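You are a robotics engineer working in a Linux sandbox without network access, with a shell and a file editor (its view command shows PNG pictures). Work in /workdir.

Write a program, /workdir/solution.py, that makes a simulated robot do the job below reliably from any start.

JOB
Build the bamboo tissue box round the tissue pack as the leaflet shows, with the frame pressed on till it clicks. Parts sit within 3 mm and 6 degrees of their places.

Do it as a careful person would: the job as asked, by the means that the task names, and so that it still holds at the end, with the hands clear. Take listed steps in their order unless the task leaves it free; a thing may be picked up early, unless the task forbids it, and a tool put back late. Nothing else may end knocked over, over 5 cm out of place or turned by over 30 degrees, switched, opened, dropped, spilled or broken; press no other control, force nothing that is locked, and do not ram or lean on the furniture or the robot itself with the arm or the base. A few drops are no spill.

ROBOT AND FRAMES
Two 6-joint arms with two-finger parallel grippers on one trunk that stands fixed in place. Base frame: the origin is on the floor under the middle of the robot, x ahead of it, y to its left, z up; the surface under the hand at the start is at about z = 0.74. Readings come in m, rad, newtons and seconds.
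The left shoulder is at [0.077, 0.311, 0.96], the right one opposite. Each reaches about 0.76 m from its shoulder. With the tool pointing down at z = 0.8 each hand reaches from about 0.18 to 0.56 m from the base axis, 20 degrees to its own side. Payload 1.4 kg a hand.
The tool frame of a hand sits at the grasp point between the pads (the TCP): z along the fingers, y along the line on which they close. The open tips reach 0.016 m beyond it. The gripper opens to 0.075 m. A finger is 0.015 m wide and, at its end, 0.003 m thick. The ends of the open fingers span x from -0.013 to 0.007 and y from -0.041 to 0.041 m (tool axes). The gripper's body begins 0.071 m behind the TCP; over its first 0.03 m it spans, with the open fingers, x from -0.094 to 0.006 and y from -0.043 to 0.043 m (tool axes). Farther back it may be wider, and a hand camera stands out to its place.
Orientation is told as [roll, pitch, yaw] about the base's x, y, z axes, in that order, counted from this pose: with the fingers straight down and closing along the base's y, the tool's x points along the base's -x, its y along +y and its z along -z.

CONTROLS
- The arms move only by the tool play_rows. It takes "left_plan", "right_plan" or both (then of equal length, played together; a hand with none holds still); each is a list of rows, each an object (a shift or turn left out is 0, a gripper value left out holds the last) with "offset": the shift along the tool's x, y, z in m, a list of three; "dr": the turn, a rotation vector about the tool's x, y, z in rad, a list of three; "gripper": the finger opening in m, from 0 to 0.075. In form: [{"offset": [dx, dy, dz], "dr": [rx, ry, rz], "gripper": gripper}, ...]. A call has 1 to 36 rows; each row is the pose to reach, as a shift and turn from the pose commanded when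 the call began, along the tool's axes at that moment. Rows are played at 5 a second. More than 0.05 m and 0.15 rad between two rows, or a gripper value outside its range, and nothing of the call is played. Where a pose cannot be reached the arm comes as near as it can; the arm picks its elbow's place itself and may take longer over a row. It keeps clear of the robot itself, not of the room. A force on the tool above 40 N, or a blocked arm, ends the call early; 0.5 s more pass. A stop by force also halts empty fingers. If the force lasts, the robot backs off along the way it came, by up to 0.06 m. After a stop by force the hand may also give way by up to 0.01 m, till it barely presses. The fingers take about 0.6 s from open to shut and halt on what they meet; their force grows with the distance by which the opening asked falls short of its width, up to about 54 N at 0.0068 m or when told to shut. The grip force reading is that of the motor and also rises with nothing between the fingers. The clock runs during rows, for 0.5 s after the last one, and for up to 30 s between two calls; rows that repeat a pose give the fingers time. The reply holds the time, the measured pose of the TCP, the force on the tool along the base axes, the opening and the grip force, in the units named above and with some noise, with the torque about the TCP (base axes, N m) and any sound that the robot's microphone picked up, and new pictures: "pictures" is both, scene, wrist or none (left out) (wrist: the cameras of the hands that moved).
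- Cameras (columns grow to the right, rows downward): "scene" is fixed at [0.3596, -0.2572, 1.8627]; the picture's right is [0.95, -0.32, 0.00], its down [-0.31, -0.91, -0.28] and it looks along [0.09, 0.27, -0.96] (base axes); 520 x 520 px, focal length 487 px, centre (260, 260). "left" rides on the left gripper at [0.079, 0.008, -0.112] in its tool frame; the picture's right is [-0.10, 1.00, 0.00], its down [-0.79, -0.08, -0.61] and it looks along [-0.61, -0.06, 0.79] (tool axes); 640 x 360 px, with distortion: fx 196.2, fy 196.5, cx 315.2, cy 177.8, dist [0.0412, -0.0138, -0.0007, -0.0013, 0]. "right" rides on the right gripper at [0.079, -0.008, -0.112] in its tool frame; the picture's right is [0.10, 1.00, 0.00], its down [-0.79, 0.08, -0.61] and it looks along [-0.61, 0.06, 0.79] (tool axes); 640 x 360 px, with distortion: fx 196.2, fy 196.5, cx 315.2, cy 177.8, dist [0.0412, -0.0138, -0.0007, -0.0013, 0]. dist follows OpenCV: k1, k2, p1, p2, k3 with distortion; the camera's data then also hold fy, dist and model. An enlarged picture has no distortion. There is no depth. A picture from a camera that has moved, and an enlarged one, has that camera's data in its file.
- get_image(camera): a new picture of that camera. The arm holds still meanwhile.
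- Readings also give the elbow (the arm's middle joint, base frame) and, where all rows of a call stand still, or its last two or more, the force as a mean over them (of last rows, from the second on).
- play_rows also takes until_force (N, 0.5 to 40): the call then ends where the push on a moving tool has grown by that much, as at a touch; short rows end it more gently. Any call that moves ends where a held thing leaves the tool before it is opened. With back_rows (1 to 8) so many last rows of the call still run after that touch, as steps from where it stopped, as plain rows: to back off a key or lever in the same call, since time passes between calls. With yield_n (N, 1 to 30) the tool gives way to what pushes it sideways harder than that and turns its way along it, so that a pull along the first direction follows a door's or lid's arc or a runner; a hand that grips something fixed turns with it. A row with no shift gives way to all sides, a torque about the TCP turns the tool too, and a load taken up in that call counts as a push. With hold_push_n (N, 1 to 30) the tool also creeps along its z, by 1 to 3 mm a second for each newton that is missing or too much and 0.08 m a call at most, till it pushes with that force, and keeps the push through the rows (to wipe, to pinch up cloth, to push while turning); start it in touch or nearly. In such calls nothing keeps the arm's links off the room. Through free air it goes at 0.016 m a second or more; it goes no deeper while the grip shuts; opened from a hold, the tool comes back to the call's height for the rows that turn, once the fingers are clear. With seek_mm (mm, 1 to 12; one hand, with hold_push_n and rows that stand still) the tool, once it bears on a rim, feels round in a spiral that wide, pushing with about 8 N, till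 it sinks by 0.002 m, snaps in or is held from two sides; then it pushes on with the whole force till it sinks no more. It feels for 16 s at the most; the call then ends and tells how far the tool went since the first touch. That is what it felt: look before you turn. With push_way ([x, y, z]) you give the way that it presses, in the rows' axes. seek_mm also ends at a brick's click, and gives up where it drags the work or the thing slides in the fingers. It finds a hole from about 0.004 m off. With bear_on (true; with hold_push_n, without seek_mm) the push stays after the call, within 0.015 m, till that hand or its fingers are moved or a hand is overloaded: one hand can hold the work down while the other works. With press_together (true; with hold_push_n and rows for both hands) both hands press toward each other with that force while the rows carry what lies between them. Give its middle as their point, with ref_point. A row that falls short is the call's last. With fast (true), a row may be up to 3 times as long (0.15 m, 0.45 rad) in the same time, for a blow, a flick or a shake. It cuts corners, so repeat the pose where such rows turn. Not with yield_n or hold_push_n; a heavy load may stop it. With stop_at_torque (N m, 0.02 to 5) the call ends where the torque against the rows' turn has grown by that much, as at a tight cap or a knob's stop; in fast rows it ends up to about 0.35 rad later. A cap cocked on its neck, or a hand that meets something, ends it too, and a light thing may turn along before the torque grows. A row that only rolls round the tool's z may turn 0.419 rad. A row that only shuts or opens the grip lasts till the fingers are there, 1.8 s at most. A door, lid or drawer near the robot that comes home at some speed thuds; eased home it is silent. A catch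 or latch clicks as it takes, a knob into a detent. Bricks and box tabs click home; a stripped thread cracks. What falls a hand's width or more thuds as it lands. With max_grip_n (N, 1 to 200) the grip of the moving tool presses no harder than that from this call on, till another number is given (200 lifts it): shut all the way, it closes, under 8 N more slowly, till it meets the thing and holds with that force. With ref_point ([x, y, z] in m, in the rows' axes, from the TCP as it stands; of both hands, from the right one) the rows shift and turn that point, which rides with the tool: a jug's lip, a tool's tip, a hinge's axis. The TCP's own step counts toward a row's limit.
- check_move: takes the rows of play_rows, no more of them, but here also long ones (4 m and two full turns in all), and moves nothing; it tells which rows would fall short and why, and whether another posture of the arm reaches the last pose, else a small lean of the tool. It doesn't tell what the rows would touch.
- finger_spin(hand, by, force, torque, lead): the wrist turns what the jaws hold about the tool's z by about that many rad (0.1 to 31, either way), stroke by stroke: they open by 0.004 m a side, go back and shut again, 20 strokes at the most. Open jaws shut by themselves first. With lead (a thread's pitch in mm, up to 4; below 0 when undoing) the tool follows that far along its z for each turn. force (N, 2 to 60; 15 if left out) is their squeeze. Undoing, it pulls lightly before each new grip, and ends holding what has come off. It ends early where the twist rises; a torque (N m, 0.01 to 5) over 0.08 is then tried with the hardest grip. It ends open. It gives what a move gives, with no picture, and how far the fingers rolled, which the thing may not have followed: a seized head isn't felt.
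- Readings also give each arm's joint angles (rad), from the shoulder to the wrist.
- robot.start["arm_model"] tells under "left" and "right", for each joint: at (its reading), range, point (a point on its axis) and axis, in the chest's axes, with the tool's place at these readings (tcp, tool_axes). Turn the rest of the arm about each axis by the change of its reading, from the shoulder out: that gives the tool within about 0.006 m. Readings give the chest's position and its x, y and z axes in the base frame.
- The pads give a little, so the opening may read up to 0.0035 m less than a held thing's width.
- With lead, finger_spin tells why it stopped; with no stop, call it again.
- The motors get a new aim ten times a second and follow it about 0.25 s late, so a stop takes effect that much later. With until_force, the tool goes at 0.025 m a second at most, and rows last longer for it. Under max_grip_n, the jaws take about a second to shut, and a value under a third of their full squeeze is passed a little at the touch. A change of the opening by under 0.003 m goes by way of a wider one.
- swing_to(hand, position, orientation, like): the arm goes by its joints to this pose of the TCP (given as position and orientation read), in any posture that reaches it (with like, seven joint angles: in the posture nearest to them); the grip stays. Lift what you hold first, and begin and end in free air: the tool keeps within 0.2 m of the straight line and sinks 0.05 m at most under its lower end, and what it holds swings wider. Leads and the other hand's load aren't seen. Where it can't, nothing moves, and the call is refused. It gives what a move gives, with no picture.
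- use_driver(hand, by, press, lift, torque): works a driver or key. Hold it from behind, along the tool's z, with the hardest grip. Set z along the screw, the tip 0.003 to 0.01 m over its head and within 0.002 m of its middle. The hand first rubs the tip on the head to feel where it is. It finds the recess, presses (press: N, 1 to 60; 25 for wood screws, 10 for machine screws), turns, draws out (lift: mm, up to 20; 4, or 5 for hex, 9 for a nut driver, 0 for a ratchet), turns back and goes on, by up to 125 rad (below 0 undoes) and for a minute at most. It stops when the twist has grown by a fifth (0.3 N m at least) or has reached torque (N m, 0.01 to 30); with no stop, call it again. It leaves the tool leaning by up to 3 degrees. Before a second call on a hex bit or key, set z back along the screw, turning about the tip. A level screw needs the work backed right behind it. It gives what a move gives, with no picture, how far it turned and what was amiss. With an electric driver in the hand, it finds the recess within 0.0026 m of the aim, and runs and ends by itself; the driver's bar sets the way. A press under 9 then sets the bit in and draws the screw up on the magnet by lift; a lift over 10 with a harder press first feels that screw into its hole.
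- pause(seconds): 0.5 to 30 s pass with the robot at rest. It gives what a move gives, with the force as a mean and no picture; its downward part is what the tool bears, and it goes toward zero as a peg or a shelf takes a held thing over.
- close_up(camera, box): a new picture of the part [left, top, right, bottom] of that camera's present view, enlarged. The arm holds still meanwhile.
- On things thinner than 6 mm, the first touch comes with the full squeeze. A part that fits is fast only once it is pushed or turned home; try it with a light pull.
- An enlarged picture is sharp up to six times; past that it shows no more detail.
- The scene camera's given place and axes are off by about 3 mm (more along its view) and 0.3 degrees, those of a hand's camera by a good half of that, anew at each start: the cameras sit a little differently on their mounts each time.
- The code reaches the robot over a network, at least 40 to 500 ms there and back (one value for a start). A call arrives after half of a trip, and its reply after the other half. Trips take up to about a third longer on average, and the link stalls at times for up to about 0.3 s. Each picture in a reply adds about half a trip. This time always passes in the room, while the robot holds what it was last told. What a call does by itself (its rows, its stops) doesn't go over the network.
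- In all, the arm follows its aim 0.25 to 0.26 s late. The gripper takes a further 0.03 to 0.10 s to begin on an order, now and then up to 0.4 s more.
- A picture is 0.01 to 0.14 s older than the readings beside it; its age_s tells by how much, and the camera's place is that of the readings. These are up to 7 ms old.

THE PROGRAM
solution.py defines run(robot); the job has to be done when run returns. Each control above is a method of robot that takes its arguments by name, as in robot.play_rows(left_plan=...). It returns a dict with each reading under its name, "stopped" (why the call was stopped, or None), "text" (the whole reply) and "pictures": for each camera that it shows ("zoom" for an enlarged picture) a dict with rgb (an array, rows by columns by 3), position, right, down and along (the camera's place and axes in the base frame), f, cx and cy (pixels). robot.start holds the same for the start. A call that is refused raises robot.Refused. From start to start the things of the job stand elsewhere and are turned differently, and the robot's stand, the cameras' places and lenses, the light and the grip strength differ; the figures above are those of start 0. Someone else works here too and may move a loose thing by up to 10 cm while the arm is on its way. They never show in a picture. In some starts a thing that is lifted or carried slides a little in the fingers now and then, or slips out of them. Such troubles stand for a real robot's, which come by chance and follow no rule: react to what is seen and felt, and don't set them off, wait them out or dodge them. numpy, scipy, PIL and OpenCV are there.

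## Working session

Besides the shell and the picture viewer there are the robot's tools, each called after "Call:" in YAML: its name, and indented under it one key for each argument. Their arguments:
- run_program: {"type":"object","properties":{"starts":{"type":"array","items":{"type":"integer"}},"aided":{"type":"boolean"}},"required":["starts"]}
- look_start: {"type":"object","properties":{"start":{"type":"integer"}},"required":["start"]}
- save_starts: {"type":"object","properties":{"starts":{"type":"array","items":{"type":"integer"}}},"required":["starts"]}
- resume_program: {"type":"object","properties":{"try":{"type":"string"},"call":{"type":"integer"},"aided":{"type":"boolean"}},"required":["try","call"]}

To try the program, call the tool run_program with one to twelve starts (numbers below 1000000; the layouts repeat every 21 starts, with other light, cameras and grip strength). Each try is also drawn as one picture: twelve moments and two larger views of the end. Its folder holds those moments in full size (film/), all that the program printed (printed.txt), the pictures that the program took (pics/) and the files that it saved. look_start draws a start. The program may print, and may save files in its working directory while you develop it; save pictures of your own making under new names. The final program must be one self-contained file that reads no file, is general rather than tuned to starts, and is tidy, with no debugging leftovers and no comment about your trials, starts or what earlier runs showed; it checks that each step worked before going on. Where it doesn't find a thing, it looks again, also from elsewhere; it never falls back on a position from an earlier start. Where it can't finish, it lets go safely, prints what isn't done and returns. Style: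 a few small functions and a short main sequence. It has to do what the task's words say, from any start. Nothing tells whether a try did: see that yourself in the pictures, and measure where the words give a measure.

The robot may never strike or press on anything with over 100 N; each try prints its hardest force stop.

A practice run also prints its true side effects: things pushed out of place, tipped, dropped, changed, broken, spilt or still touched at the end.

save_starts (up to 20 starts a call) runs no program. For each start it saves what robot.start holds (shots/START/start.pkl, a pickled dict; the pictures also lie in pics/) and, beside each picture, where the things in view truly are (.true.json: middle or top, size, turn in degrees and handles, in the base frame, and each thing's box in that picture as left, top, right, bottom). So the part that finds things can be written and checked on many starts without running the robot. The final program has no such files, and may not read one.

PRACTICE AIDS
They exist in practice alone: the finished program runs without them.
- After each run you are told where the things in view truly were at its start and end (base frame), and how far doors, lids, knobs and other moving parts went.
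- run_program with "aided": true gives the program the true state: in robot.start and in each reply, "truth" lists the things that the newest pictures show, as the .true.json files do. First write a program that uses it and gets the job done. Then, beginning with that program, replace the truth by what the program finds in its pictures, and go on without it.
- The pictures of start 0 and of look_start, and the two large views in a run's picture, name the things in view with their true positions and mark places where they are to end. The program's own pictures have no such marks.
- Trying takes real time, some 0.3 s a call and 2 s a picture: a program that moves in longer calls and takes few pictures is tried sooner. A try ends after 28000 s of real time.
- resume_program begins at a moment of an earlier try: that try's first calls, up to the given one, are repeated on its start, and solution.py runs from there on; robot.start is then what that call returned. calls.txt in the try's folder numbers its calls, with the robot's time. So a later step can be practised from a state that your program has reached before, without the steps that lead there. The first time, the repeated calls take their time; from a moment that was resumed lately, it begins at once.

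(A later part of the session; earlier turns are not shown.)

```bash
cd /workdir && cat src/c_vision.py src/d_bench.py
```

```text
# ---------------------------------------------------------------- pictures


def ramp(value, low, high):
    return np.clip((value - low) / (high - low), 0, 1)


def sample(image, pixels):
    grid = np.ascontiguousarray(pixels.reshape(-1, pixels.shape[-2], 2), np.float32)
    out = cv2.remap(image, grid, None, cv2.INTER_LINEAR, borderMode=cv2.BORDER_REPLICATE)
    return out.reshape(pixels.shape[:-1] + image.shape[2:])


def shades(colours, pixels):
    """Samples of a picture's colours; what lies beyond the bare table may have any of them."""
    out = sample(colours, pixels)
    return np.concatenate([out, np.maximum(out[..., GREEN, None], 0.6)], axis=-1)


def table_colour(rgb):
    pixels = rgb[::4, ::4].reshape(-1, 3).astype(float)
    green = (pixels[:, 1] > 1.1 * pixels[:, 0]) & (pixels[:, 1] > 1.07 * pixels[:, 2]) & (pixels[:, 1] > 30)
    return np.median(pixels[green], axis=0) if green.mean() > 0.03 else np.array([95.0, 116.0, 96.0])


class View:
    """A picture with its camera, and how much each pixel looks like table, wood, white or gripper."""

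    def __init__(self, picture, camera=None):
        self.rgb, self.f, self.centre = picture["rgb"], picture["f"], np.array([picture["cx"], picture["cy"]]) - 0.5
        self.camera = camera_pose(picture) if camera is None else camera
        self.size = np.array(self.rgb.shape[1::-1])
        self.smooth = cv2.GaussianBlur(self.rgb.astype(np.float32), (0, 0), 0.7)
        self.tint = np.log((self.smooth + 3) / (table_colour(self.rgb) + 3)).astype(np.float32)
        red, green, blue = self.tint.transpose(2, 0, 1)
        wood = ramp(red - blue, 0.14, 0.3)
        table = ramp(green - (red + blue) / 2, -0.13, -0.07) * (1 - wood)
        white = (1 - wood) * ramp(blue, 0.1, 0.35) * (1 - table * ramp(blue, 0.6, 0.4))
        self.colours = np.dstack([table * (1 - white), wood, white, (1 - wood) * (1 - table) * (1 - white)]).astype(np.float32)

    def project(self, points):
        local = (points - self.camera[:3, 3]) @ self.camera[:3, :3]
        return self.centre + self.f * local[..., :2] / np.maximum(local[..., 2:], 1e-3)

    def rays(self, pixels):
        return np.c_[(pixels - self.centre) / self.f, np.ones(len(pixels))] @ self.camera[:3, :3].T

    def slopes(self, points):
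        """Pixels moved per metre moved, for each point."""
        local = (points - self.camera[:3, 3]) @ self.camera[:3, :3]
        axes = self.camera[:3, :3].T
        return self.f * (axes[:2] - local[:, :2, None] / local[:, 2:, None] * axes[2]) / local[:, 2:, None]

    def inside(self, pixels, border=3):
        return ((pixels > border) & (pixels < self.size - 1 - border)).all(axis=-1)


def camera_pose(picture):
    axes = np.c_[picture["right"], picture["down"], picture["along"]]
    return pose(picture["position"], Rotation.from_matrix(axes).as_matrix())


def cast(origin, rays, bodies):
    """How far along each ray the first body lies, and that body's colour."""
    ground = origin + rays * (TABLE - origin[2]) / np.minimum(rays[:, 2:], -1e-6)
    nearest, colour = np.full(len(rays), np.inf), np.where((np.abs(ground[:, :2] - (0.47, 0)) < (0.28, 0.55)).all(axis=1), GREEN, BEYOND)
    for body in bodies:
        start, ways = apply(inv(body.pose), origin), rays @ body.pose[:3, :3]
        for planes in body.shape.solids:
            speed = ways @ planes[:, :3].T + 1e-12
            reach = -(planes[:, :3] @ start + planes[:, 3] + 0.0001) / speed
            enter = np.where(speed < 0, reach, -np.inf).max(axis=1)
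            hit = (enter < np.where(speed > 0, reach, np.inf).min(axis=1)) & (enter > 0) & (enter < nearest)
            nearest[hit], colour[hit] = enter[hit], body.shape.colour
    return nearest, colour


class Outline:
    """The points on the bodies' edges that a camera should see, with the colour due on either side."""

    def __init__(self, view, bodies):
        eye = view.camera[:3, 3]
        rows = []
        for index, body in enumerate(bodies):
            edges = body.shape.edges
            towards = apply(inv(body.pose), eye) - edges[:, :3]
            towards /= norm(towards, axis=1)[:, None]
            one, other = (towards * edges[:, 6:9]).sum(axis=1), (towards * edges[:, 9:12]).sum(axis=1)
            edges = edges[np.where(edges[:, 13] > 0, one * other < 0, np.maximum(one, other) > 0.02)]
            rows.append(np.c_[apply(body.pose, edges[:, :3]), edges[:, 3:6] @ body.pose[:3, :3].T, edges[:, 12],
                              np.full(len(edges), index)])
        rows = np.vstack(rows)
        rows = rows[((rows[:, :3] - eye) @ view.camera[:3, 2] > 0.03) & view.inside(view.project(rows[:, :3]))]
        sight = rows[:, :3] - eye
        rows = rows[cast(eye, sight, bodies)[0] > 1 - 0.002 / norm(sight, axis=1)]
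        pixels = view.project(rows[:, :3])
        along = np.einsum("nij,nj->ni", view.slopes(rows[:, :3]), rows[:, 3:6]) * rows[:, 6:7]
        spacing = norm(along, axis=1) + 1e-9
        along /= spacing[:, None]
        normals = along[:, ::-1] * (-1, 1)
        sides = np.stack([cast(eye, view.rays(pixels + s * normals), bodies)[1] for s in (-2.5, 2.5)], axis=1)
        own = np.array([body.shape.colour for body in bodies])[rows[:, 7].astype(int)]
        bare = np.isin(sides, (GREEN, BEYOND)).sum(axis=1)
        keep = np.where(own == GREY, bare == 1, (sides != GREY).all(axis=1) & (bare < 2))
        self.points, self.owner, self.sides = rows[keep, :3], rows[keep, 7].astype(int), sides[keep]
        self.along, self.normals = along[keep], normals[keep]
        faint = (self.sides[:, 0] == self.sides[:, 1]) | (self.sides == BEYOND).any(axis=1)
        self.weights = np.minimum(spacing[keep] / 6, 1) * np.where(faint, 0.6, 1)


def edge_candidates(view, outline, pixels, reach):
    """Offsets of the picture's edges across each outline point, and how well each of them fits it."""
    steps = np.arange(-reach - 3, reach + 4)
    lines = pixels[:, None] + steps[:, None] * outline.normals[:, None]
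    profile = sum(sample(view.smooth, lines + shift * outline.along[:, None]) for shift in (-1.5, 0, 1.5)) / 3
    change = norm(profile[:, 2:] - profile[:, :-2], axis=2)
    before, peak, after = change[:, 1:-3], change[:, 2:-2], change[:, 3:-1]
    offsets = steps[3:-3] + np.clip((after - before) / (2 * (2 * peak - before - after) + 1e-6), -0.5, 0.5)
    strength = ramp(peak / (profile[:, 3:-3].sum(axis=2) / 3 + 20), 0.035, 0.14) * (peak >= before) * (peak > after)
    colours, rows = shades(view.colours, lines), np.arange(len(pixels))
    low, high = colours[rows, :, outline.sides[:, 0]], colours[rows, :, outline.sides[:, 1]]
    match = np.maximum(low[:, :-6], low[:, 1:-5]) * np.maximum(high[:, 6:], high[:, 5:-1])
    return offsets, strength * (0.08 + 0.92 * match) * view.inside(pixels)[:, None]


class Freedom:
    """A way in which some bodies may lie off their assumed place: a spread of shifts and turns about a frame."""

    def __init__(self, bodies, frame, spread):
        spread = np.asarray(spread, float)
        self.bodies, self.frame = bodies, frame
        self.spread = spread if spread.ndim == 2 else np.diag(spread)[:, spread > 0]

    def motion(self, amount):
        twist = self.spread @ amount
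        return self.frame @ pose(twist[:3], rot(twist[3:])) @ inv(self.frame)

    def rates(self, points):
        axes = self.frame[:3, :3]
        turns = np.cross((axes @ self.spread[3:]).T, (points - self.frame[:3, 3])[:, None])
        return axes @ self.spread[:3] + turns.transpose(0, 2, 1)


class Fit:
    """Moves bodies within their freedoms till their edges lie on those of the picture."""

    def __init__(self, view, bodies, freedoms):
        self.view, self.bodies, self.freedoms = view, bodies, freedoms
        self.cuts = np.cumsum([0] + [f.spread.shape[1] for f in freedoms])
        self.amount, self.score = np.zeros(self.cuts[-1]), 0.0
        self.information = np.eye(len(self.amount))
        self.look_from(self.amount)
        if len(self.outline.points) > 8:
            trials = [self.refine(start, scales) for start, scales in self.starts()]
            best = max(trials, key=lambda trial: trial[1])[0]
            self.look_from(best)
            if len(self.outline.points) > 8:
                self.amount, self.score = self.refine(best, (1.5, 1, 0.8, 0.7, 0.7))

    def motions(self, amount=None):
        amount = self.amount if amount is None else amount
        return [f.motion(amount[a:b]) for f, a, b in zip(self.freedoms, self.cuts, self.cuts[1:])]

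    def moved(self, amount):
        """The whole motion of each body; freedoms that are listed later act first."""
        out = [np.eye(4) for _ in self.bodies]
        for freedom, motion in zip(self.freedoms, self.motions(amount)):
            out = [t @ motion if body in freedom.bodies else t for t, body in zip(out, self.bodies)]
        return np.array(out)

    def pose_of(self, body):
        return self.moved(self.amount)[self.bodies.index(body)] @ body.pose

    def look_from(self, amount):
        moved = self.moved(amount)
        line = self.outline = Outline(self.view, [Body(b.kind, t @ b.pose, shape=b.shape) for t, b in zip(moved, self.bodies)])
        back = inv(moved)[line.owner]
        self.rest = np.einsum("nij,nj->ni", back[:, :3, :3], line.points) + back[:, :3, 3]
        rates = [f.rates(self.rest) * np.array([b in f.bodies for b in self.bodies])[line.owner, None, None]
                 for f in self.freedoms]
        self.rates = self.view.slopes(line.points) @ np.concatenate(rates, axis=2)
        self.found = np.zeros(len(line.points))

    def pixels(self, amount):
        moved = self.moved(amount)[self.outline.owner]
        return self.view.project(np.einsum("nij,nj->ni", moved[:, :3, :3], self.rest) + moved[:, :3, 3])

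    def starts(self):
        """Guesses to refine: the assumed place and, if that is vague, the places where the colours agree best."""
        line = self.outline
        vague = np.percentile(norm(np.einsum("ni,nik->nk", line.normals, self.rates), axis=1), 75)
        out = [(self.amount, (3, 2, 1.5, 1))]
        border = np.flatnonzero(line.sides[:, 0] != line.sides[:, 1])
        if vague < 2 or len(border) < 10:
            return out
        border = border[::max(1, len(border) // 200)]
        random, pixels = np.random.default_rng(0), self.pixels(self.amount)[border]
        guesses, step = np.zeros((1, len(self.amount))), 1.3 * (np.abs(self.rates[border]).max(axis=(0, 1)) > vague / 4)
        for blur in (vague / 3, vague / 6, vague / 12):
            colours = cv2.GaussianBlur(self.view.colours, (0, 0), max(1.0, blur))
            guesses = guesses[random.integers(len(guesses), size=1500)] + step * random.normal(size=(1500, len(self.amount)))
            moved = pixels + np.einsum("nik,gk->gni", self.rates[border], guesses)
            apart = max(2.0, blur) * line.normals[border]
            change = shades(colours, moved + apart) - shades(colours, moved - apart)
            rows = np.arange(len(border))
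            agree = (change[:, rows, line.sides[border, 1]] - change[:, rows, line.sides[border, 0]]) @ line.weights[border]
            order = np.argsort(0.3 * (guesses ** 2).sum(axis=1) - agree)
            guesses, step = guesses[order[:25]], step / 3.5
        return out + [(guess, (4, 3, 2, 1.5, 1)) for guess in guesses[[0, 4, 12]]]

    def refine(self, amount, scales):
        line = self.outline
        rates = np.einsum("ni,nik->nk", line.normals, self.rates)
        for scale in scales:
            offsets, fits = edge_candidates(self.view, line, self.pixels(amount), int(2.5 * scale) + 1)
            start = amount
            for _ in range(4):
                near = fits * np.exp(-0.5 * ((offsets - (rates @ (amount - start))[:, None]) / scale) ** 2)
                total = near.sum(axis=1)
                weights = line.weights * total / (total + 0.15) / max(scale, 1) ** 2
                wanted = (near * offsets).sum(axis=1) / (total + 1e-9)
                self.information = (rates.T * weights) @ rates + np.eye(len(amount))
                amount = start + np.linalg.solve(self.information, rates.T @ (weights * wanted) - start)
        self.found = np.minimum(2 * (fits * np.exp(-0.5 * ((offsets - (rates @ (amount - start))[:, None]) / 1.2) ** 2)).max(axis=1), 1)
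        return amount, line.weights @ self.found - 0.5 * amount @ amount

    def seen(self, *bodies):
        """How much of these bodies' edges is in view."""
        return self.outline.weights[np.isin(self.outline.owner, [self.bodies.index(b) for b in bodies])].sum()

    def support(self, *bodies):
        """The share of these bodies' edges in view that was found."""
        mine = np.isin(self.outline.owner, [self.bodies.index(b) for b in bodies])
        return self.outline.weights[mine] @ self.found[mine] / (self.seen(*bodies) + 2)


# ---------------------------------------------------------------- what lies where on the table

NEAR_CORNER, FAR_CORNER = np.array([0.1, -0.76]), np.array([0.96, 0.76])
CELL = 0.002
GRID = tuple(((FAR_CORNER - NEAR_CORNER) / CELL).round().astype(int))
SLACK = {"post": (0.3, 0.3, 0, 5, 5, 25), "short": (1.5, 0.5, 0, 20, 0, 5), "long": (1, 0.5, 0, 20, 0, 5)}
LOOSE = ("frame", "lid", "stand", "rack", "board", "plate", "pack")


class Trouble(Exception):
    """A step did not go as planned."""


def cells(points):
    return np.clip(((points[..., :2] - NEAR_CORNER) / CELL).round().astype(int), 0, np.array(GRID) - 1)


def paint(image, indices, value):
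    cv2.fillConvexPoly(image, cv2.convexHull(indices[:, ::-1].astype(np.int32)), value)


def grown(image, width):
    size = 2 * round(width / CELL) + 1
    return cv2.dilate(image, cv2.getStructuringElement(cv2.MORPH_ELLIPSE, (size, size)))


def slack(body):
    """How far a body may lie from where it was last seen: shifts and turns along its own axes."""
    return np.array(SLACK.get(body.kind, (1.2, 1.2, 0, 0, 0, 12))) / 1000


def as_packed(kind, at):
    """A thing as it comes with the kit, with the parts that stand in it."""
    body = Body(kind, at)
    if kind == "stand":
        return [body] + [Body("post", at @ flat(x / 1000, 0, 0.018), body) for x in STAND_PLACES]
    if kind == "rack":
        kinds = ("short", "short", "long", "long")
        return [body] + [Body(k, at @ flat(0, y / 1000, 0.006), body) for k, y in zip(kinds, RACK_PLACES)]
    return [body]


def moved_to(group, at):
    motion = at @ inv(group[0].pose)
    return [Body(body.kind, motion @ body.pose) for body in group]


def shadow(view, points):
    """Where the camera sees these points against the table."""
    eye = view.camera[:3, 3]
    return eye + (points - eye) * (TABLE - eye[2]) / (points[:, 2:] - eye[2])


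def plan_view(view):
    """The picture's colours, laid out on the table's grid."""
    spots = np.dstack([*(np.indices(GRID) * CELL + NEAR_CORNER[:, None, None]), np.full(GRID, TABLE)])
    pixels = view.project(spots)
    return sample(view.colours, pixels) * view.inside(pixels, 0)[..., None].astype(np.float32)


def likely_poses(view, colours, group, count=3):
    """The poses at which the group's silhouette best matches the plan view."""
    start, half = group[0].pose, 80
    contrast = np.maximum(colours[..., WOOD], colours[..., WHITE] * (len(group) > 1)) - colours[..., GREEN]
    if group[0].shape.colour == WHITE:
        contrast = colours[..., WHITE] - colours[..., GREEN]
    found = []
    for yaw in np.arange(-12, 12) * math.pi / 24:
        at = pose(start[:3, 3], rot(Z * yaw) @ start[:3, :3])
        inner = np.zeros((2 * half + 1,) * 2, np.float32)
        for body in moved_to(group, at):
            for solid in body.solids():
                paint(inner, ((shadow(view, solid) - at[:3, 3])[:, :2] / CELL).round() + half, 1)
        rim = grown(inner, 0.008) - inner
        score = cv2.filter2D(contrast, -1, inner / inner.sum() - rim / rim.sum(), borderType=cv2.BORDER_CONSTANT)
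        for _ in range(count):
            cell = np.array(np.unravel_index(score.argmax(), GRID))
            found.append((score.max(), pose((*(cell * CELL + NEAR_CORNER), at[2, 3]), at[:3, :3])))
            cv2.circle(score, (int(cell[1]), int(cell[0])), 25, -9, -1)
    best = []
    for score, at in sorted(found, key=lambda pair: -pair[0]):
        if score > 0.6 and len(best) < count and all(norm(at[:3, 3] - other[:3, 3]) > 0.04 for other in best):
            best.append(at)
    return best


def box_round(pixels, size, least, aspect=1.0):
    """A part of a picture that holds these pixels, to be enlarged."""
    low, high = np.clip(pixels.min(axis=0), 0, size), np.clip(pixels.max(axis=0), 0, size)
    extent = np.minimum(max(least, *((high - low) * (1, aspect))) / np.array([1, aspect]), size)
    corner = np.clip((low + high - extent) / 2, 0, size - extent)
    return [int(v) for v in (*corner, *(corner + extent))]


def fit_group(view, group, others, shift, turn):
    """Fits a thing and what stands in it to a picture; gives the share of its edges found, and its parts' poses."""
    whole = Freedom(group, pose(group[0].pose[:3, 3]), (shift, shift, 0, 0, 0, turn))
    fit = Fit(view, group + others, [whole] + [Freedom([body], body.pose, slack(body)) for body in group[1:]])
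    return fit.support(*group), [fit.pose_of(body) for body in group]


class Relief:
    """The heights of some bodies over the table's grid, with a narrow and with a wide margin round them."""

    def __init__(self, bodies):
        heights = np.full(GRID, TABLE, np.float32)
        for solid in sorted((solid for body in bodies for solid in body.solids()), key=lambda s: s[:, 2].max()):
            paint(heights, cells(solid), float(solid[:, 2].max()))
        self.narrow, self.wide = grown(heights, 0.002), grown(heights, 0.008) + 0.005

    def clears(self, points, wide=False):
        rows, columns = cells(points).T
        return bool((points[:, 2] > (self.wide if wide else self.narrow)[rows, columns]).all())


class Bench:
    """The things on the table, as last seen."""

    def __init__(self, robot):
        self.robot, self.bodies, self.table = robot, [], None

    def all(self, *kinds):
        return [body for body in self.bodies if body.kind in kinds]

    def group(self, body):
        return [body] + [other for other in self.bodies if other.base is body]

    def without(self, *bodies):
        return [body for body in self.bodies if body not in bodies]

    def shift(self, body, at):
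        motion = at @ inv(body.pose)
        for member in self.group(body):
            member.pose = motion @ member.pose

    def close_up(self, view, group):
        box = box_round(view.project(np.vstack([body.points() for body in group])), view.size, 0)
        box = box_round(np.reshape(box, (2, 2)) + ((-8,), (8,)), view.size, 88)
        return View(self.robot.close_up(camera="scene", box=box)["pictures"]["zoom"])

    def search(self, view, colours, group):
        """Looks for a group all over the table; gives the close-up in which it was found, or None."""
        others, trials, known = self.without(*group), [], group[0] in self.bodies
        quarters = (0,) if known else {"rack": (0, 2, 1, 3), "board": (0, 1)}.get(group[0].kind, (0,))
        for at, quarter in itertools.product(likely_poses(view, colours, group), quarters):
            trials.append(fit_group(view, moved_to(group, at @ flat(0, 0, 0, quarter * math.pi / 2)), others, 0.006, 0.08))
            if trials[-1][0] > 0.8 and (quarter or len(group) == 1 or len(quarters) == 1):
                break
        for _, poses in sorted(trials, key=lambda trial: -trial[0])[:2]:
            guess = moved_to(group, poses[0])
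            near = self.close_up(view, guess)
            support, poses = fit_group(near, guess, others, 0.003, 0.04)
            print("search", group[0].kind, round(_, 2), round(support, 2))  # DEBUG
            if support > 0.68:
                for body, at in zip(group, [guessed.pose for guessed in moved_to(group, poses[0])] if known else poses):
                    body.pose = at
                return near
        return None

    def survey(self, held=()):
        """Finds, with the fixed camera, what is not yet known or has been moved; gives the kinds still missing."""
        view = View(self.robot.get_image(camera="scene")["pictures"]["scene"])
        colours, sought, missing = plan_view(view), [], []
        for kind in LOOSE:
            known = self.all(kind)
            if not known:
                sought.append(as_packed(kind, flat(0.5, 0, TABLE)))
            elif not known[0].base and known[0] not in held:
                group = self.group(known[0])
                support, poses = fit_group(view, group, self.without(*group), 0.003, 0.03)
                print("still", kind, round(support, 2), mm(gap_between(poses[0], group[0].pose)))  # DEBUG
                if support > 0.75 and norm(gap_between(poses[0], group[0].pose)[:3]) < 0.005:
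                    blank_out(view, colours, group)
                else:
                    sought.append(group)
        for group in sought:
            near = self.search(view, colours, group)
            if near is None:
                missing.append(group[0].kind)
                continue
            blank_out(view, colours, group)
            if group[0] not in self.bodies:
                self.bodies += group
                for post in [body for body in group if body.kind == "post"]:
                    post.pose = find_grooves(near, post, self.without(post))
        return missing


def blank_out(view, colours, bodies):
    for body in bodies:
        for solid in body.solids():
            paint(colours, cells(shadow(view, solid)), (0, 0, 0, 1))


def find_grooves(view, post, others):
    """Of the four ways in which a post can stand, the one that the picture shows."""
    scores = []
    for quarter in range(4):
        guess = Body("post", post.pose @ flat(0, 0, 0, quarter * math.pi / 2))
        fit = Fit(view, [guess] + others, [Freedom([guess], guess.pose, slack(guess) / 2)])
        scores.append((fit.support(guess), fit.pose_of(guess)))
    print("grooves", np.round([s[0] for s in scores], 2))  # DEBUG
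    return max(scores, key=lambda pair: pair[0])[1]
```

```bash
cd /workdir && cat src/e_arm.py src/f_plan.py
```

```text
# ---------------------------------------------------------------- an arm that learns where its hand truly is

CRUISE = TABLE + 0.128
PLATFORM = np.array([0.17, 0.48, 0.865])
WIDE_OPEN = 0.075
ERROR_SPREAD = np.r_[[0.04] * 6, [0.008] * 3, 0.006, 0.015, 0.002, [0.002] * 3, [0.008] * 3]
MODEL_NOISE = np.diag([0.0013] * 3 + [0.006] * 3) ** 2
OUTERMOST = np.vstack([HOUSING, blades(WIDE_OPEN)])
OUTERMOST = OUTERMOST[ConvexHull(OUTERMOST).vertices]
STICKING = np.array([0.0007] * 3 + [0.002] * 3)
IN_HAND = np.array([0.0006, 0.0003, 0.0004, 0.006, 0.012, 0.006])


def read_pose(reply, hand):
    return pose(reply[hand + "_position"], Rotation.from_euler("xyz", reply[hand + "_orientation"]).as_matrix() @ DOWN)


def tool_at(position, yaw=0.0, tilt=0.0, lean=0.0):
    """A tool pose from fingers-down: tilted about the closing line, leant across it, then turned."""
    return pose(position, rot(Z * yaw) @ rot(X * lean) @ rot(-Y * tilt) @ DOWN)


class Arm:
    """Poses given to an arm are true ones; it converts them with a model of its errors fitted to its pictures."""

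    def __init__(self, robot, bench, hand):
        self.robot, self.bench, self.hand = robot, bench, hand
        self.reading = self.command = read_pose(robot.start, hand)
        self.mount = self.given_mount = inv(self.reading) @ camera_pose(robot.start["pictures"][hand])
        self.lens = robot.start["pictures"][hand]
        self.gap, self.force, self.heard = WIDE_OPEN, np.zeros(3), ""
        self.load, self.grasp, self.grip, self.first_grip = None, None, None, None
        self.lag, self.adrift, self.parked = np.zeros(6), True, False
        self.shots, self.residue, self.covariance = [], np.zeros(6), np.diag(ERROR_SPREAD ** 2)
        self.set_errors(np.zeros(len(ERROR_SPREAD)))

    # the model: offsets of the joints, of the shoulder and of the tool

    def set_errors(self, errors):
        shoulder = pose(SHOULDER[self.hand])
        self.errors = errors
        self.root = nudged(shoulder, errors[6:12]) @ inv(shoulder)
        self.end = nudged(np.eye(4), errors[12:])

    def model(self, q):
        """The tool's pose at these readings, and how it changes with the errors."""
        tool, points, axes = chain(self.hand, q + self.errors[:6])
        tool = self.root @ tool @ self.end
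        points = np.vstack([apply(self.root, points), [SHOULDER[self.hand]] * 3, [tool[:3, 3]] * 3])
        axes = np.vstack([axes @ self.root[:3, :3].T, np.eye(3), tool[:3, :3].T])
        turns, shifts = np.c_[np.cross(axes, tool[:3, 3] - points), axes], np.c_[axes, 0 * axes]
        return tool, np.vstack([turns[:6], shifts[6:9], turns[6:9], shifts[9:], turns[9:]]).T

    def learn(self, reading, tool, noise):
        q = inverse(self.hand, reading)[0]
        self.shots.append((q, tool, inv(MODEL_NOISE + noise)))
        for _ in range(2):
            information, pull = np.diag(ERROR_SPREAD ** -2.0), -self.errors / ERROR_SPREAD ** 2
            for angles, seen, weight in self.shots:
                expected, rates = self.model(angles)
                information = information + rates.T @ weight @ rates
                pull = pull + rates.T @ weight @ gap_between(seen, expected)
            self.covariance = inv(information)
            self.set_errors(self.errors + self.covariance @ pull)
        self.residue = gap_between(tool, self.model(q)[0])

    def true(self, reading):
        return nudged(self.model(inverse(self.hand, reading)[0])[0], self.residue)

    @property
    def tool(self):
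        return self.true(self.reading)

    def joints(self, tool):
        """The readings for a tool pose, and the room left: in rad at the joints' ends, in dm at full stretch."""
        q, spare = inverse(self.hand, inv(self.root) @ nudged(tool, -self.residue) @ inv(self.end))
        q = q - self.errors[:6]
        spare = min(spare, (1 - math.cos(max(0.0, q[2] - FORE_BEND))) * UPPER * FORE / (UPPER + FORE))
        return q, min((q - Q_LOW).min(), (Q_HIGH - q).min(), 10 * (spare - 0.002))

    def room(self, tool):
        """The room left at a pose; none if the hand would meet the platform or the arm's own foot."""
        q, room = self.joints(tool)
        if room < -0.02 or tool[0, 3] > 0.38:
            return room
        points = apply(forward(self.hand, q), OUTERMOST)
        foot = norm(points[:, :2] - SHOULDER[self.hand][:2], axis=1) < 0.09
        return -1.0 if foot.any() or (np.abs(points) < PLATFORM).all(axis=1).any() else room

    # free space

    def fits(self, tool, gap, relief):
        """Whether the hand and the forearm keep clear of the things at this pose."""
        if not (relief.clears(apply(tool, blades(gap))) and relief.clears(apply(tool, HOUSING), wide=True)):
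            return False
        elbow, wrist, hand = apply(self.root, chain(self.hand, self.joints(tool)[0] + self.errors[:6])[1][2:5])
        spine = np.vstack([np.linspace(wrist, hand, 4), np.linspace(wrist, (wrist + elbow) / 2, 6)])
        return relief.clears((spine[:, None] + LINK).reshape(-1, 3), wide=True)

    def within_reach(self, tool, room=0.03):
        """This pose, drawn toward the shoulder or away from it as far as needed."""
        inward = (SHOULDER[self.hand] - tool[:3, 3]) * (1, 1, 0)
        inward *= math.copysign(1 / norm(inward), norm(inward) - 0.38)
        return next((t for t in (shifted(tool, inward * d) for d in np.arange(0, 0.2, 0.005)) if self.room(t) > room), None)

    def way_up(self, tool, cargo):
        """Poses that raise the hand, and these points riding with it, above everything on the table."""
        rise = CRUISE - apply(tool, np.vstack([OUTERMOST, cargo]))[:, 2].min()
        poses = [tool]
        for _ in range(math.ceil(rise / 0.015)):
            poses.append(self.within_reach(shifted(poses[-1], Z * 0.015), 0.0))
            if poses[-1] is None:
                return None
        return poses

    def cargo(self):
        return apply(self.grip, np.vstack(self.load.shape.corners)) if self.load else np.zeros((0, 3))

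    # moving

    def note(self, reply):
        self.reading, self.gap = read_pose(reply, self.hand), reply[self.hand + "_finger_gap"]
        self.force = np.array(reply.get(self.hand + "_mean force", reply[self.hand + "_force"]))
        self.heard += " ".join(line for line in reply["text"].splitlines() if line.startswith("heard"))
        if self.load:
            self.load.pose = self.tool @ self.grip
        return reply

    def play(self, readings, gap=None, **options):
        """Plays poses as they are read; tells why it stopped, if it did."""
        self.parked = False
        for first in range(0, len(readings), 36):
            steps = [inv(self.command) @ reading for reading in readings[first:first + 36]]
            rows = [{"offset": step[:3, 3].tolist(), "dr": rotvec(step).tolist()} for step in steps]
            if gap is not None:
                rows[0]["gripper"] = float(gap)
            reply = self.note(self.robot.play_rows(**{self.hand + "_plan": rows}, **options))
            self.command = readings[first:first + 36][-1]
            if reply["stopped"] or "hold_push_n" in options or "out of reach" in reply["text"]:
                self.command, self.adrift = self.reading, True
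            if reply["stopped"]:
                return reply["stopped"]
        return None

    def follow(self, poses, pace=0.04, rest=0, gap=None, **options):
        readings = [self.command]
        for tool in poses:
            q, room = self.joints(tool)
            if room < -0.02:
                raise Trouble("the way is out of reach")
            readings += between(readings[-1], forward(self.hand, q), pace, 0.14)
        return self.play(readings[1:] + readings[-1:] * rest, gap, **options)

    def line(self, goal, pace=0.02, **options):
        return self.follow(between(self.true(self.command), goal, pace), **options)

    def note_lag(self):
        """Notes, in free air, how far the hand hangs off its command, leaving out what is mere sticking."""
        lag = gap_between(self.true(self.command), self.tool)
        self.lag = lag - np.clip(lag, -STICKING, STICKING)

    def steer(self, goal, pace=0.004, **options):
        return self.line(nudged(goal, self.lag), pace, **options)

    def set_gap(self, gap, **options):
        self.play([self.command], gap, **options)

    def settle(self, reading):
        """Commands a pose outright, in free air, so that the command is known again."""
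        angles = Rotation.from_matrix(reading[:3, :3] @ DOWN).as_euler("xyz")
        self.note(self.robot.swing_to(hand=self.hand, position=reading[:3, 3].tolist(), orientation=angles.tolist()))
        self.command, self.adrift = reading, False

    def travel(self, goal, gap=None):
        """Goes up, across above everything, and down to the goal."""
        cargo = self.cargo()
        up, down = self.way_up(self.true(self.command), cargo), self.way_up(goal, cargo)
        if not (up and down):
            raise Trouble("no way up")
        start, end = self.joints(up[-1])[0], self.joints(down[-1])[0]
        count = math.ceil((np.abs(end - start).max() + np.abs(end - start).sum()) / 0.24)
        across = [nudged(self.model(q)[0], self.residue) for q in np.linspace(start, end, count + 1)[1:-1]]
        across = [(self.way_up(tool, cargo) or [tool])[-1] for tool in across]
        stopped = self.follow(up[2::2] + up[-1:] + across + down[-1:] + down[-3:0:-2] + [goal, goal], gap=gap)
        if stopped:
            raise Trouble(stopped)
        if self.adrift:
            self.settle(self.command)
        self.note_lag()

    def park(self):
        side = SIDE[self.hand]
        if not self.parked:
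            self.travel(tool_at((0.16, 0.58 * side, 0.95), 1.2 * side))
            self.parked = True

    # looking

    def picture(self, points, least):
        """An enlarged view of these points, and the tool's reading as it was taken."""
        local = apply(inv(self.tool @ self.mount), points)
        pixels = self.lens["f"] * local[:, :2] / np.maximum(local[:, 2:], 0.02) + (self.lens["cx"], self.lens["cy"])
        box = box_round(np.vstack([pixels - 20, pixels + 20]), np.array([640, 360]), least, 16 / 9)
        picture = self.robot.close_up(camera=self.hand, box=box)["pictures"]["zoom"]
        self.reading = camera_pose(picture) @ inv(self.given_mount)
        return View(picture, self.tool @ self.mount)

    def find_fingers(self):
        """Finds where the camera sits on the hand, from the fingertips in its picture."""
        view = self.picture(apply(self.tool, [(0, -0.045, 0.01), (0, 0.045, 0.01)]), 150)
        hand = gripper(self.tool, WIDE_OPEN)
        fit = Fit(view, hand, [Freedom(hand, self.tool, (0.002, 0.002, 0.002, 0, 0, 0))])
        print("fingers", self.hand, round(fit.support(*hand), 2), fit.amount * 2)  # DEBUG
        if fit.support(*hand) < 0.6:
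            return False
        offset = inv(self.tool) @ fit.motions()[0] @ self.tool
        self.mount = inv(offset) @ self.mount
        self.shots = [(q, seen @ offset, weight) for q, seen, weight in self.shots]
        return True

    def look(self, *focus, loose=None, least=320):
        """Fits the things in view to a picture of the focus; tells whether each of the focus was found."""
        view = self.picture(np.vstack([body.points() for body in focus]), least)
        tool, rates = self.tool, self.model(inverse(self.hand, self.reading)[0])[1]
        in_view = [body.base or body for body in self.bench.bodies if view.inside(view.project(body.points()), -30).any()]
        things = [body for body in self.bench.without(self.load) if (body.base or body) in in_view + [f.base or f for f in focus]]
        doubt = np.linalg.cholesky(rates @ self.covariance @ rates.T + MODEL_NOISE)
        freedoms = [Freedom(things, pose(tool[:3, 3]), doubt)]
        for body in sorted(things, key=lambda thing: thing.base is not None):
            freedoms.append(Freedom(self.bench.group(body), body.pose, (loose or {}).get(body, slack(body))))
        held = [self.load] if self.load else []
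        for body in held:
            body.pose = tool @ self.first_grip
            freedoms.append(Freedom(held, tool, (loose or {}).get(body, IN_HAND)))
        fit = Fit(view, things + held + gripper(tool, self.gap), freedoms)
        record(self, fit, focus)  # DEBUG
        if min(fit.support(*self.bench.group(body)) for body in focus) < 0.55:
            return False
        back = inv(fit.motions()[0])
        found = [body for body in things if body in focus or not body.base and fit.support(*self.bench.group(body)) > 0.45]
        for body, at in [(body, back @ fit.pose_of(body)) for body in sorted(found, key=lambda thing: thing.base is not None)]:
            self.bench.shift(body, at)
        self.learn(self.reading, back @ tool, doubt @ inv(fit.information)[:6, :6] @ doubt.T)
        for body in held:
            self.grip = inv(tool) @ fit.pose_of(body)
            body.pose = self.tool @ self.grip
        return True

    def calibrate(self):
        """Looks at the nearest things in several postures."""
        shoulder, fingers = SHOULDER[self.hand], False
        things = sorted(self.bench.all("stand", "rack", "board", "frame"), key=lambda b: norm(b.pose[:3, 3] - shoulder))
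        postures = ((0, 0, 0), (1.4, 0, 0), (1.2, 0.2, -0.4), (0, 0.4, 0), (-1.4, 0, 0), (0.3, 0, 0), (-0.6, 0.2, 0))
        for k, (roll, tilt, lean) in enumerate(postures):
            thing = things[k % 2]
            way = thing.pose[:3, 3] - shoulder
            tool = tool_at((0, 0, 0), math.atan2(way[1], way[0]) + roll * SIDE[self.hand], tilt, lean * SIDE[self.hand])
            camera = tool @ self.mount
            aim = camera[:3, 3] + camera[:3, 2] * (camera[2, 3] + 0.17) / -camera[2, 2]
            tool = self.within_reach(shifted(tool, thing.pose[:3, 3] - aim), 0.15)
            if tool is None:
                continue
            self.travel(tool, gap=WIDE_OPEN)
            fingers = fingers or self.find_fingers()
            self.look(thing, least=480)
            if fingers and len(self.shots) >= 5:
                return
        if len(self.shots) < 3:
            raise Trouble(f"the {self.hand} hand's camera does not find the kit")


# ---------------------------------------------------------------- planning grasps and moves

Grasp = namedtuple("Grasp", "tool width gap cost")
Move = namedtuple("Move", "arm grasp place cost")
Pull = namedtuple("Pull", "arm tool stroke")

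# For each hold: quarter turns, offset across the part, width there, opening, height of the tips, slides along it, cost.
HOLDS = {
    "board": [((0, 2), 33, 6, 22, 16.8, (0, 13, 26), 0)],
    "pack": [((0,), 0, 58, 75, 22, (0, 17, 34), 0)],
    "post": [((0, 1), 0, 20, 34, 48, (0,), 0)],
    "plate": [((0,), 0, 56, 75, 1.5, (0, 15, 30), 0), ((0, 2), 21, 14, 30, 1.5, (0,), 0.2)],
    "short": [((0,), 0, 4, 16, 61, (0, 12, 24), 0)],
    "long": [((0,), 0, 4, 16, 61, (0, 18, 36), 0)],
    "frame": [((0, 2), 49.5, 21, 36, 1.5, (0, 16, 32), 0), ((1, 3), 64.5, 21, 36, 1.5, (0, 18), 0.2)],
    "lid": [((0, 2), 30, 32, 48, 5, (0,), 0), ((1, 3), 45, 32, 50, 5, (0,), 0.5)],
    "rack": [((2,), 72.9, 14.2, 17, 14, (0, 24, 48), 0)],
}
TILTS = (0, 0.2, 0.4, 0.55, 0.7, 0.8, 0.95, -0.2, -0.4)
HOOKS = ((0, 0), (0.3, 0), (0.55, 0), (0.75, 0), (0.6, 1.57), (0.6, -1.57), (0.8, 1.57), (0.8, -1.57), (0.92, 1.57),
         (0.92, -1.57), (1.02, 1.4), (1.02, -1.4))
HOLDERS = {"post": "stand", "short": "rack", "long": "rack"}
WORK_AREA = np.array([(0.19, -0.58), (0.9, 0.58)])


def on_tips(point, tool):
    """The tool, turned as it is, with its shut fingertips' lowest edge at this point."""
    tips = blades(0.0) @ tool[:3, :3].T
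    lowest = tips[tips[:, 2] < tips[:, 2].min() + 0.0005]
    return pose(point - np.r_[lowest[:, :2].mean(axis=0), lowest[:, 2].min()], tool[:3, :3])


@functools.cache
def grasps(kind):
    """The ways to hold a part, in its own frame."""
    out = []
    for quarters, offset, width, gap, height, slides, cost in HOLDS[kind]:
        for quarter, slide, flip, tilt in itertools.product(quarters, {s * d for d in slides for s in (-1, 1)}, (0, 1), TILTS):
            tool = tool_at((0, 0, 0), flip * math.pi, tilt)
            tool = shifted(pose((0, 0, on_tips(np.zeros(3), tool)[2, 3]), tool[:3, :3]), np.array([slide, offset, height]) / 1000)
            tool = shifted(tool, -tool[:3, 2] * (1, 1, 0) * (0.002 if kind == "post" else 0.009))
            out.append(Grasp(flat(0, 0, 0, quarter * math.pi / 2) @ tool, width / 1000, gap / 1000, cost + tilt ** 2 + abs(slide) / 80))
    return out


@functools.cache
def hull_points(kind):
    """Points all over the box round a part."""
    corners = np.vstack(SHAPES[kind].corners) * 1000
    return lattice(np.minimum(corners.min(axis=0), 0), corners.max(axis=0), 9)


def free_spot(kind, at, relief):
    points = apply(at, hull_points(kind))
    points[:, 2] = TABLE + 0.006
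    return relief.clears(points, wide=True) and ((points[:, :2] > WORK_AREA[0]) & (points[:, :2] < WORK_AREA[1])).all()


def accessible(arm, kind, at, grasp, relief):
    """Whether the arm can bring the part down to this pose from above, or take it up from there."""
    tool, cargo = at @ grasp.tool, apply(inv(grasp.tool), hull_points(kind))
    if not arm.fits(shifted(tool, Z * 0.004 * (kind == "lid")), grasp.gap, relief):
        return False
    way = arm.way_up(tool, cargo)
    if way is None:
        return False
    for lower, upper in zip(way, way[1:]):
        drawn_in = np.abs(upper - tool)[:2, 3].max() > 1e-6
        if drawn_in and not all(relief.clears(apply(t, cargo), wide=True) and arm.fits(t, grasp.gap, relief) for t in (lower, upper)):
            return False
    return True


def tightness(room):
    return 2.5 * max(0.0, 0.25 - room) if room > 0.035 else math.inf


class Planner:
    """Chooses arms, grasps and places from what the bench holds."""

    def __init__(self, bench, arms):
        self.bench, self.arms = bench, arms

    def relief(self, body):
        return Relief(self.bench.without(*self.bench.group(body)))

    def ranked(self, kind, at):
        """Each arm's grasps that are within its reach at this pose, the easiest first."""
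        moves = [Move(arm, grasp, at, grasp.cost + tightness(arm.room(at @ grasp.tool))) for arm in self.arms for grasp in grasps(kind)]
        return sorted((move for move in moves if move.cost < math.inf), key=lambda move: move.cost)

    def takes(self, kind, at, relief):
        return (move for move in self.ranked(kind, at) if accessible(move.arm, kind, at, move.grasp, relief))

    def carry(self, body, places, takes=None):
        """The easiest way to bring a part to one of these places in one grasp, or None."""
        relief = self.relief(body)
        takes = list(self.takes(body.kind, body.pose, relief)) if takes is None else takes
        moves = [take._replace(place=at, cost=take.cost + tightness(take.arm.room(at @ take.grasp.tool))) for take in takes for at in places]
        moves = sorted((move for move in moves if move.cost < math.inf), key=lambda move: move.cost)
        return next((move for move in moves if accessible(move.arm, body.kind, move.place, move.grasp, relief)), None)

    def spots(self, body, keep_free=()):
        """Free places on the table, those that are handy for an arm first."""
        if body.kind in HOLDERS:
            holder, others = self.bench.all(HOLDERS[body.kind])[0], self.bench.without(body)
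            homes = [part.pose for part in as_packed(holder.kind, holder.pose)[1:]]
            homes = [at for at in homes if all(norm(at[:3, 3] - other.pose[:3, 3]) > 0.015 for other in others)]
            return [at @ flat(0, 0, 0, quarter * math.pi / 2) for at in homes for quarter in range(0, 4, 1 if body.kind == "post" else 2)]
        relief = Relief(self.bench.without(body) + list(keep_free))
        relief.wide = grown(relief.wide, 0.016)
        grid = itertools.product(np.arange(0.26, 0.56, 0.04), np.arange(-0.48, 0.5, 0.04), np.arange(12) * math.pi / 6)
        spots = [at for at in (flat(x, y, TABLE, yaw) for x, y, yaw in grid) if free_spot(body.kind, at, relief)]
        return sorted(spots, key=lambda at: min(abs(norm(at[:2, 3] - s[:2]) - 0.38) for s in SHOULDER.values())
                      + 0.3 * norm(at[:3, 3] - body.pose[:3, 3]))

    def stage(self, body, places, limit, takes=None, keep_free=()):
        """A move to a free spot from which the part can go on to one of these places at less than the given cost."""
        relief = self.relief(body)
        takes = list(itertools.islice(self.takes(body.kind, body.pose, relief), 12)) if takes is None else takes
        finals = [move for at in places for move in self.ranked(body.kind, at)
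                  if move.cost < limit and accessible(move.arm, body.kind, at, move.grasp, relief)]
        for spot in self.spots(body, keep_free)[:400 * bool(takes and finals)]:
            onward = (m for m in finals if m.cost + tightness(m.arm.room(spot @ m.grasp.tool)) < limit)
            move = self.carry(body, [spot], takes)
            if move and any(accessible(m.arm, body.kind, spot, m.grasp, relief) for m in onward):
                return move
        return None

    def slides(self, body, relief):
        """Shifts over the table that meet nothing, the shortest first."""
        ways = [rot(Z * k * math.pi / 12) @ X for k in range(5, 20)]
        for distance in np.arange(0.01, 0.3, 0.01):
            ways = [way for way in ways if free_spot(body.kind, shifted(body.pose, way * distance), relief)]
            yield from (way * distance for way in ways)

    def hook(self, body, stroke):
        """A way to catch an edge of a part with shut fingertips and draw it along, or None."""
        way, edges = stroke / norm(stroke), body.shape.edges
        edges = edges[(np.abs(edges[:, [5, 8]]).max(axis=1) < 0.01) & (edges[:, 11] > 0.5) & (edges[:, 2] > 0.005)][::2]
        points, normals = apply(body.pose, edges[:, :3]), edges[:, 6:9] @ body.pose[:3, :3].T
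        askew = np.abs(np.cross(points - body.pose[:3, 3], way)[:, 2]) / 0.03 + 8 * (1 + normals @ way)
        everything, others = Relief(self.bench.bodies), self.relief(body)
        for (pitch, roll), arm in itertools.product(HOOKS, self.arms):
            out = body.pose[:3, 3] - SHOULDER[arm.hand]
            turned = tool_at((0, 0, 0), math.atan2(out[1], out[0]), pitch) @ flat(0, 0, 0, roll)
            for k, (back, depth) in itertools.product(np.argsort(askew)[:(askew < 1.3).sum()], ((0.008, 0.006), (0.014, 0.006), (0.019, 0.005))):
                tool = on_tips(points[k] + normals[k] * back - Z * depth, turned)
                path = [shifted(tool, (stroke + way * back) * share) for share in np.linspace(0, 1, 6)]
                if (all(arm.room(t) > 0.03 for t in path) and everything.clears(apply(tool, blades(0.0)))
                        and all(arm.fits(t, 0.0, others) for t in path) and arm.way_up(tool, np.zeros((0, 3)))):
                    return Pull(arm, tool, stroke + way * 0.008)
        return None

    def pull(self, body):
        """The first stroke toward where a part that is out of reach can be grasped, or None."""
        relief = self.relief(body)
        for shift in self.slides(body, relief):
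            moves = itertools.takewhile(lambda move: move.cost < 1.0, self.ranked(body.kind, shifted(body.pose, shift)))
            if any(accessible(move.arm, body.kind, move.place, move.grasp, relief) for move in moves):
                pull = self.hook(body, shift * min(1.0, 0.07 / norm(shift)))
                if pull:
                    return pull
        return None
```

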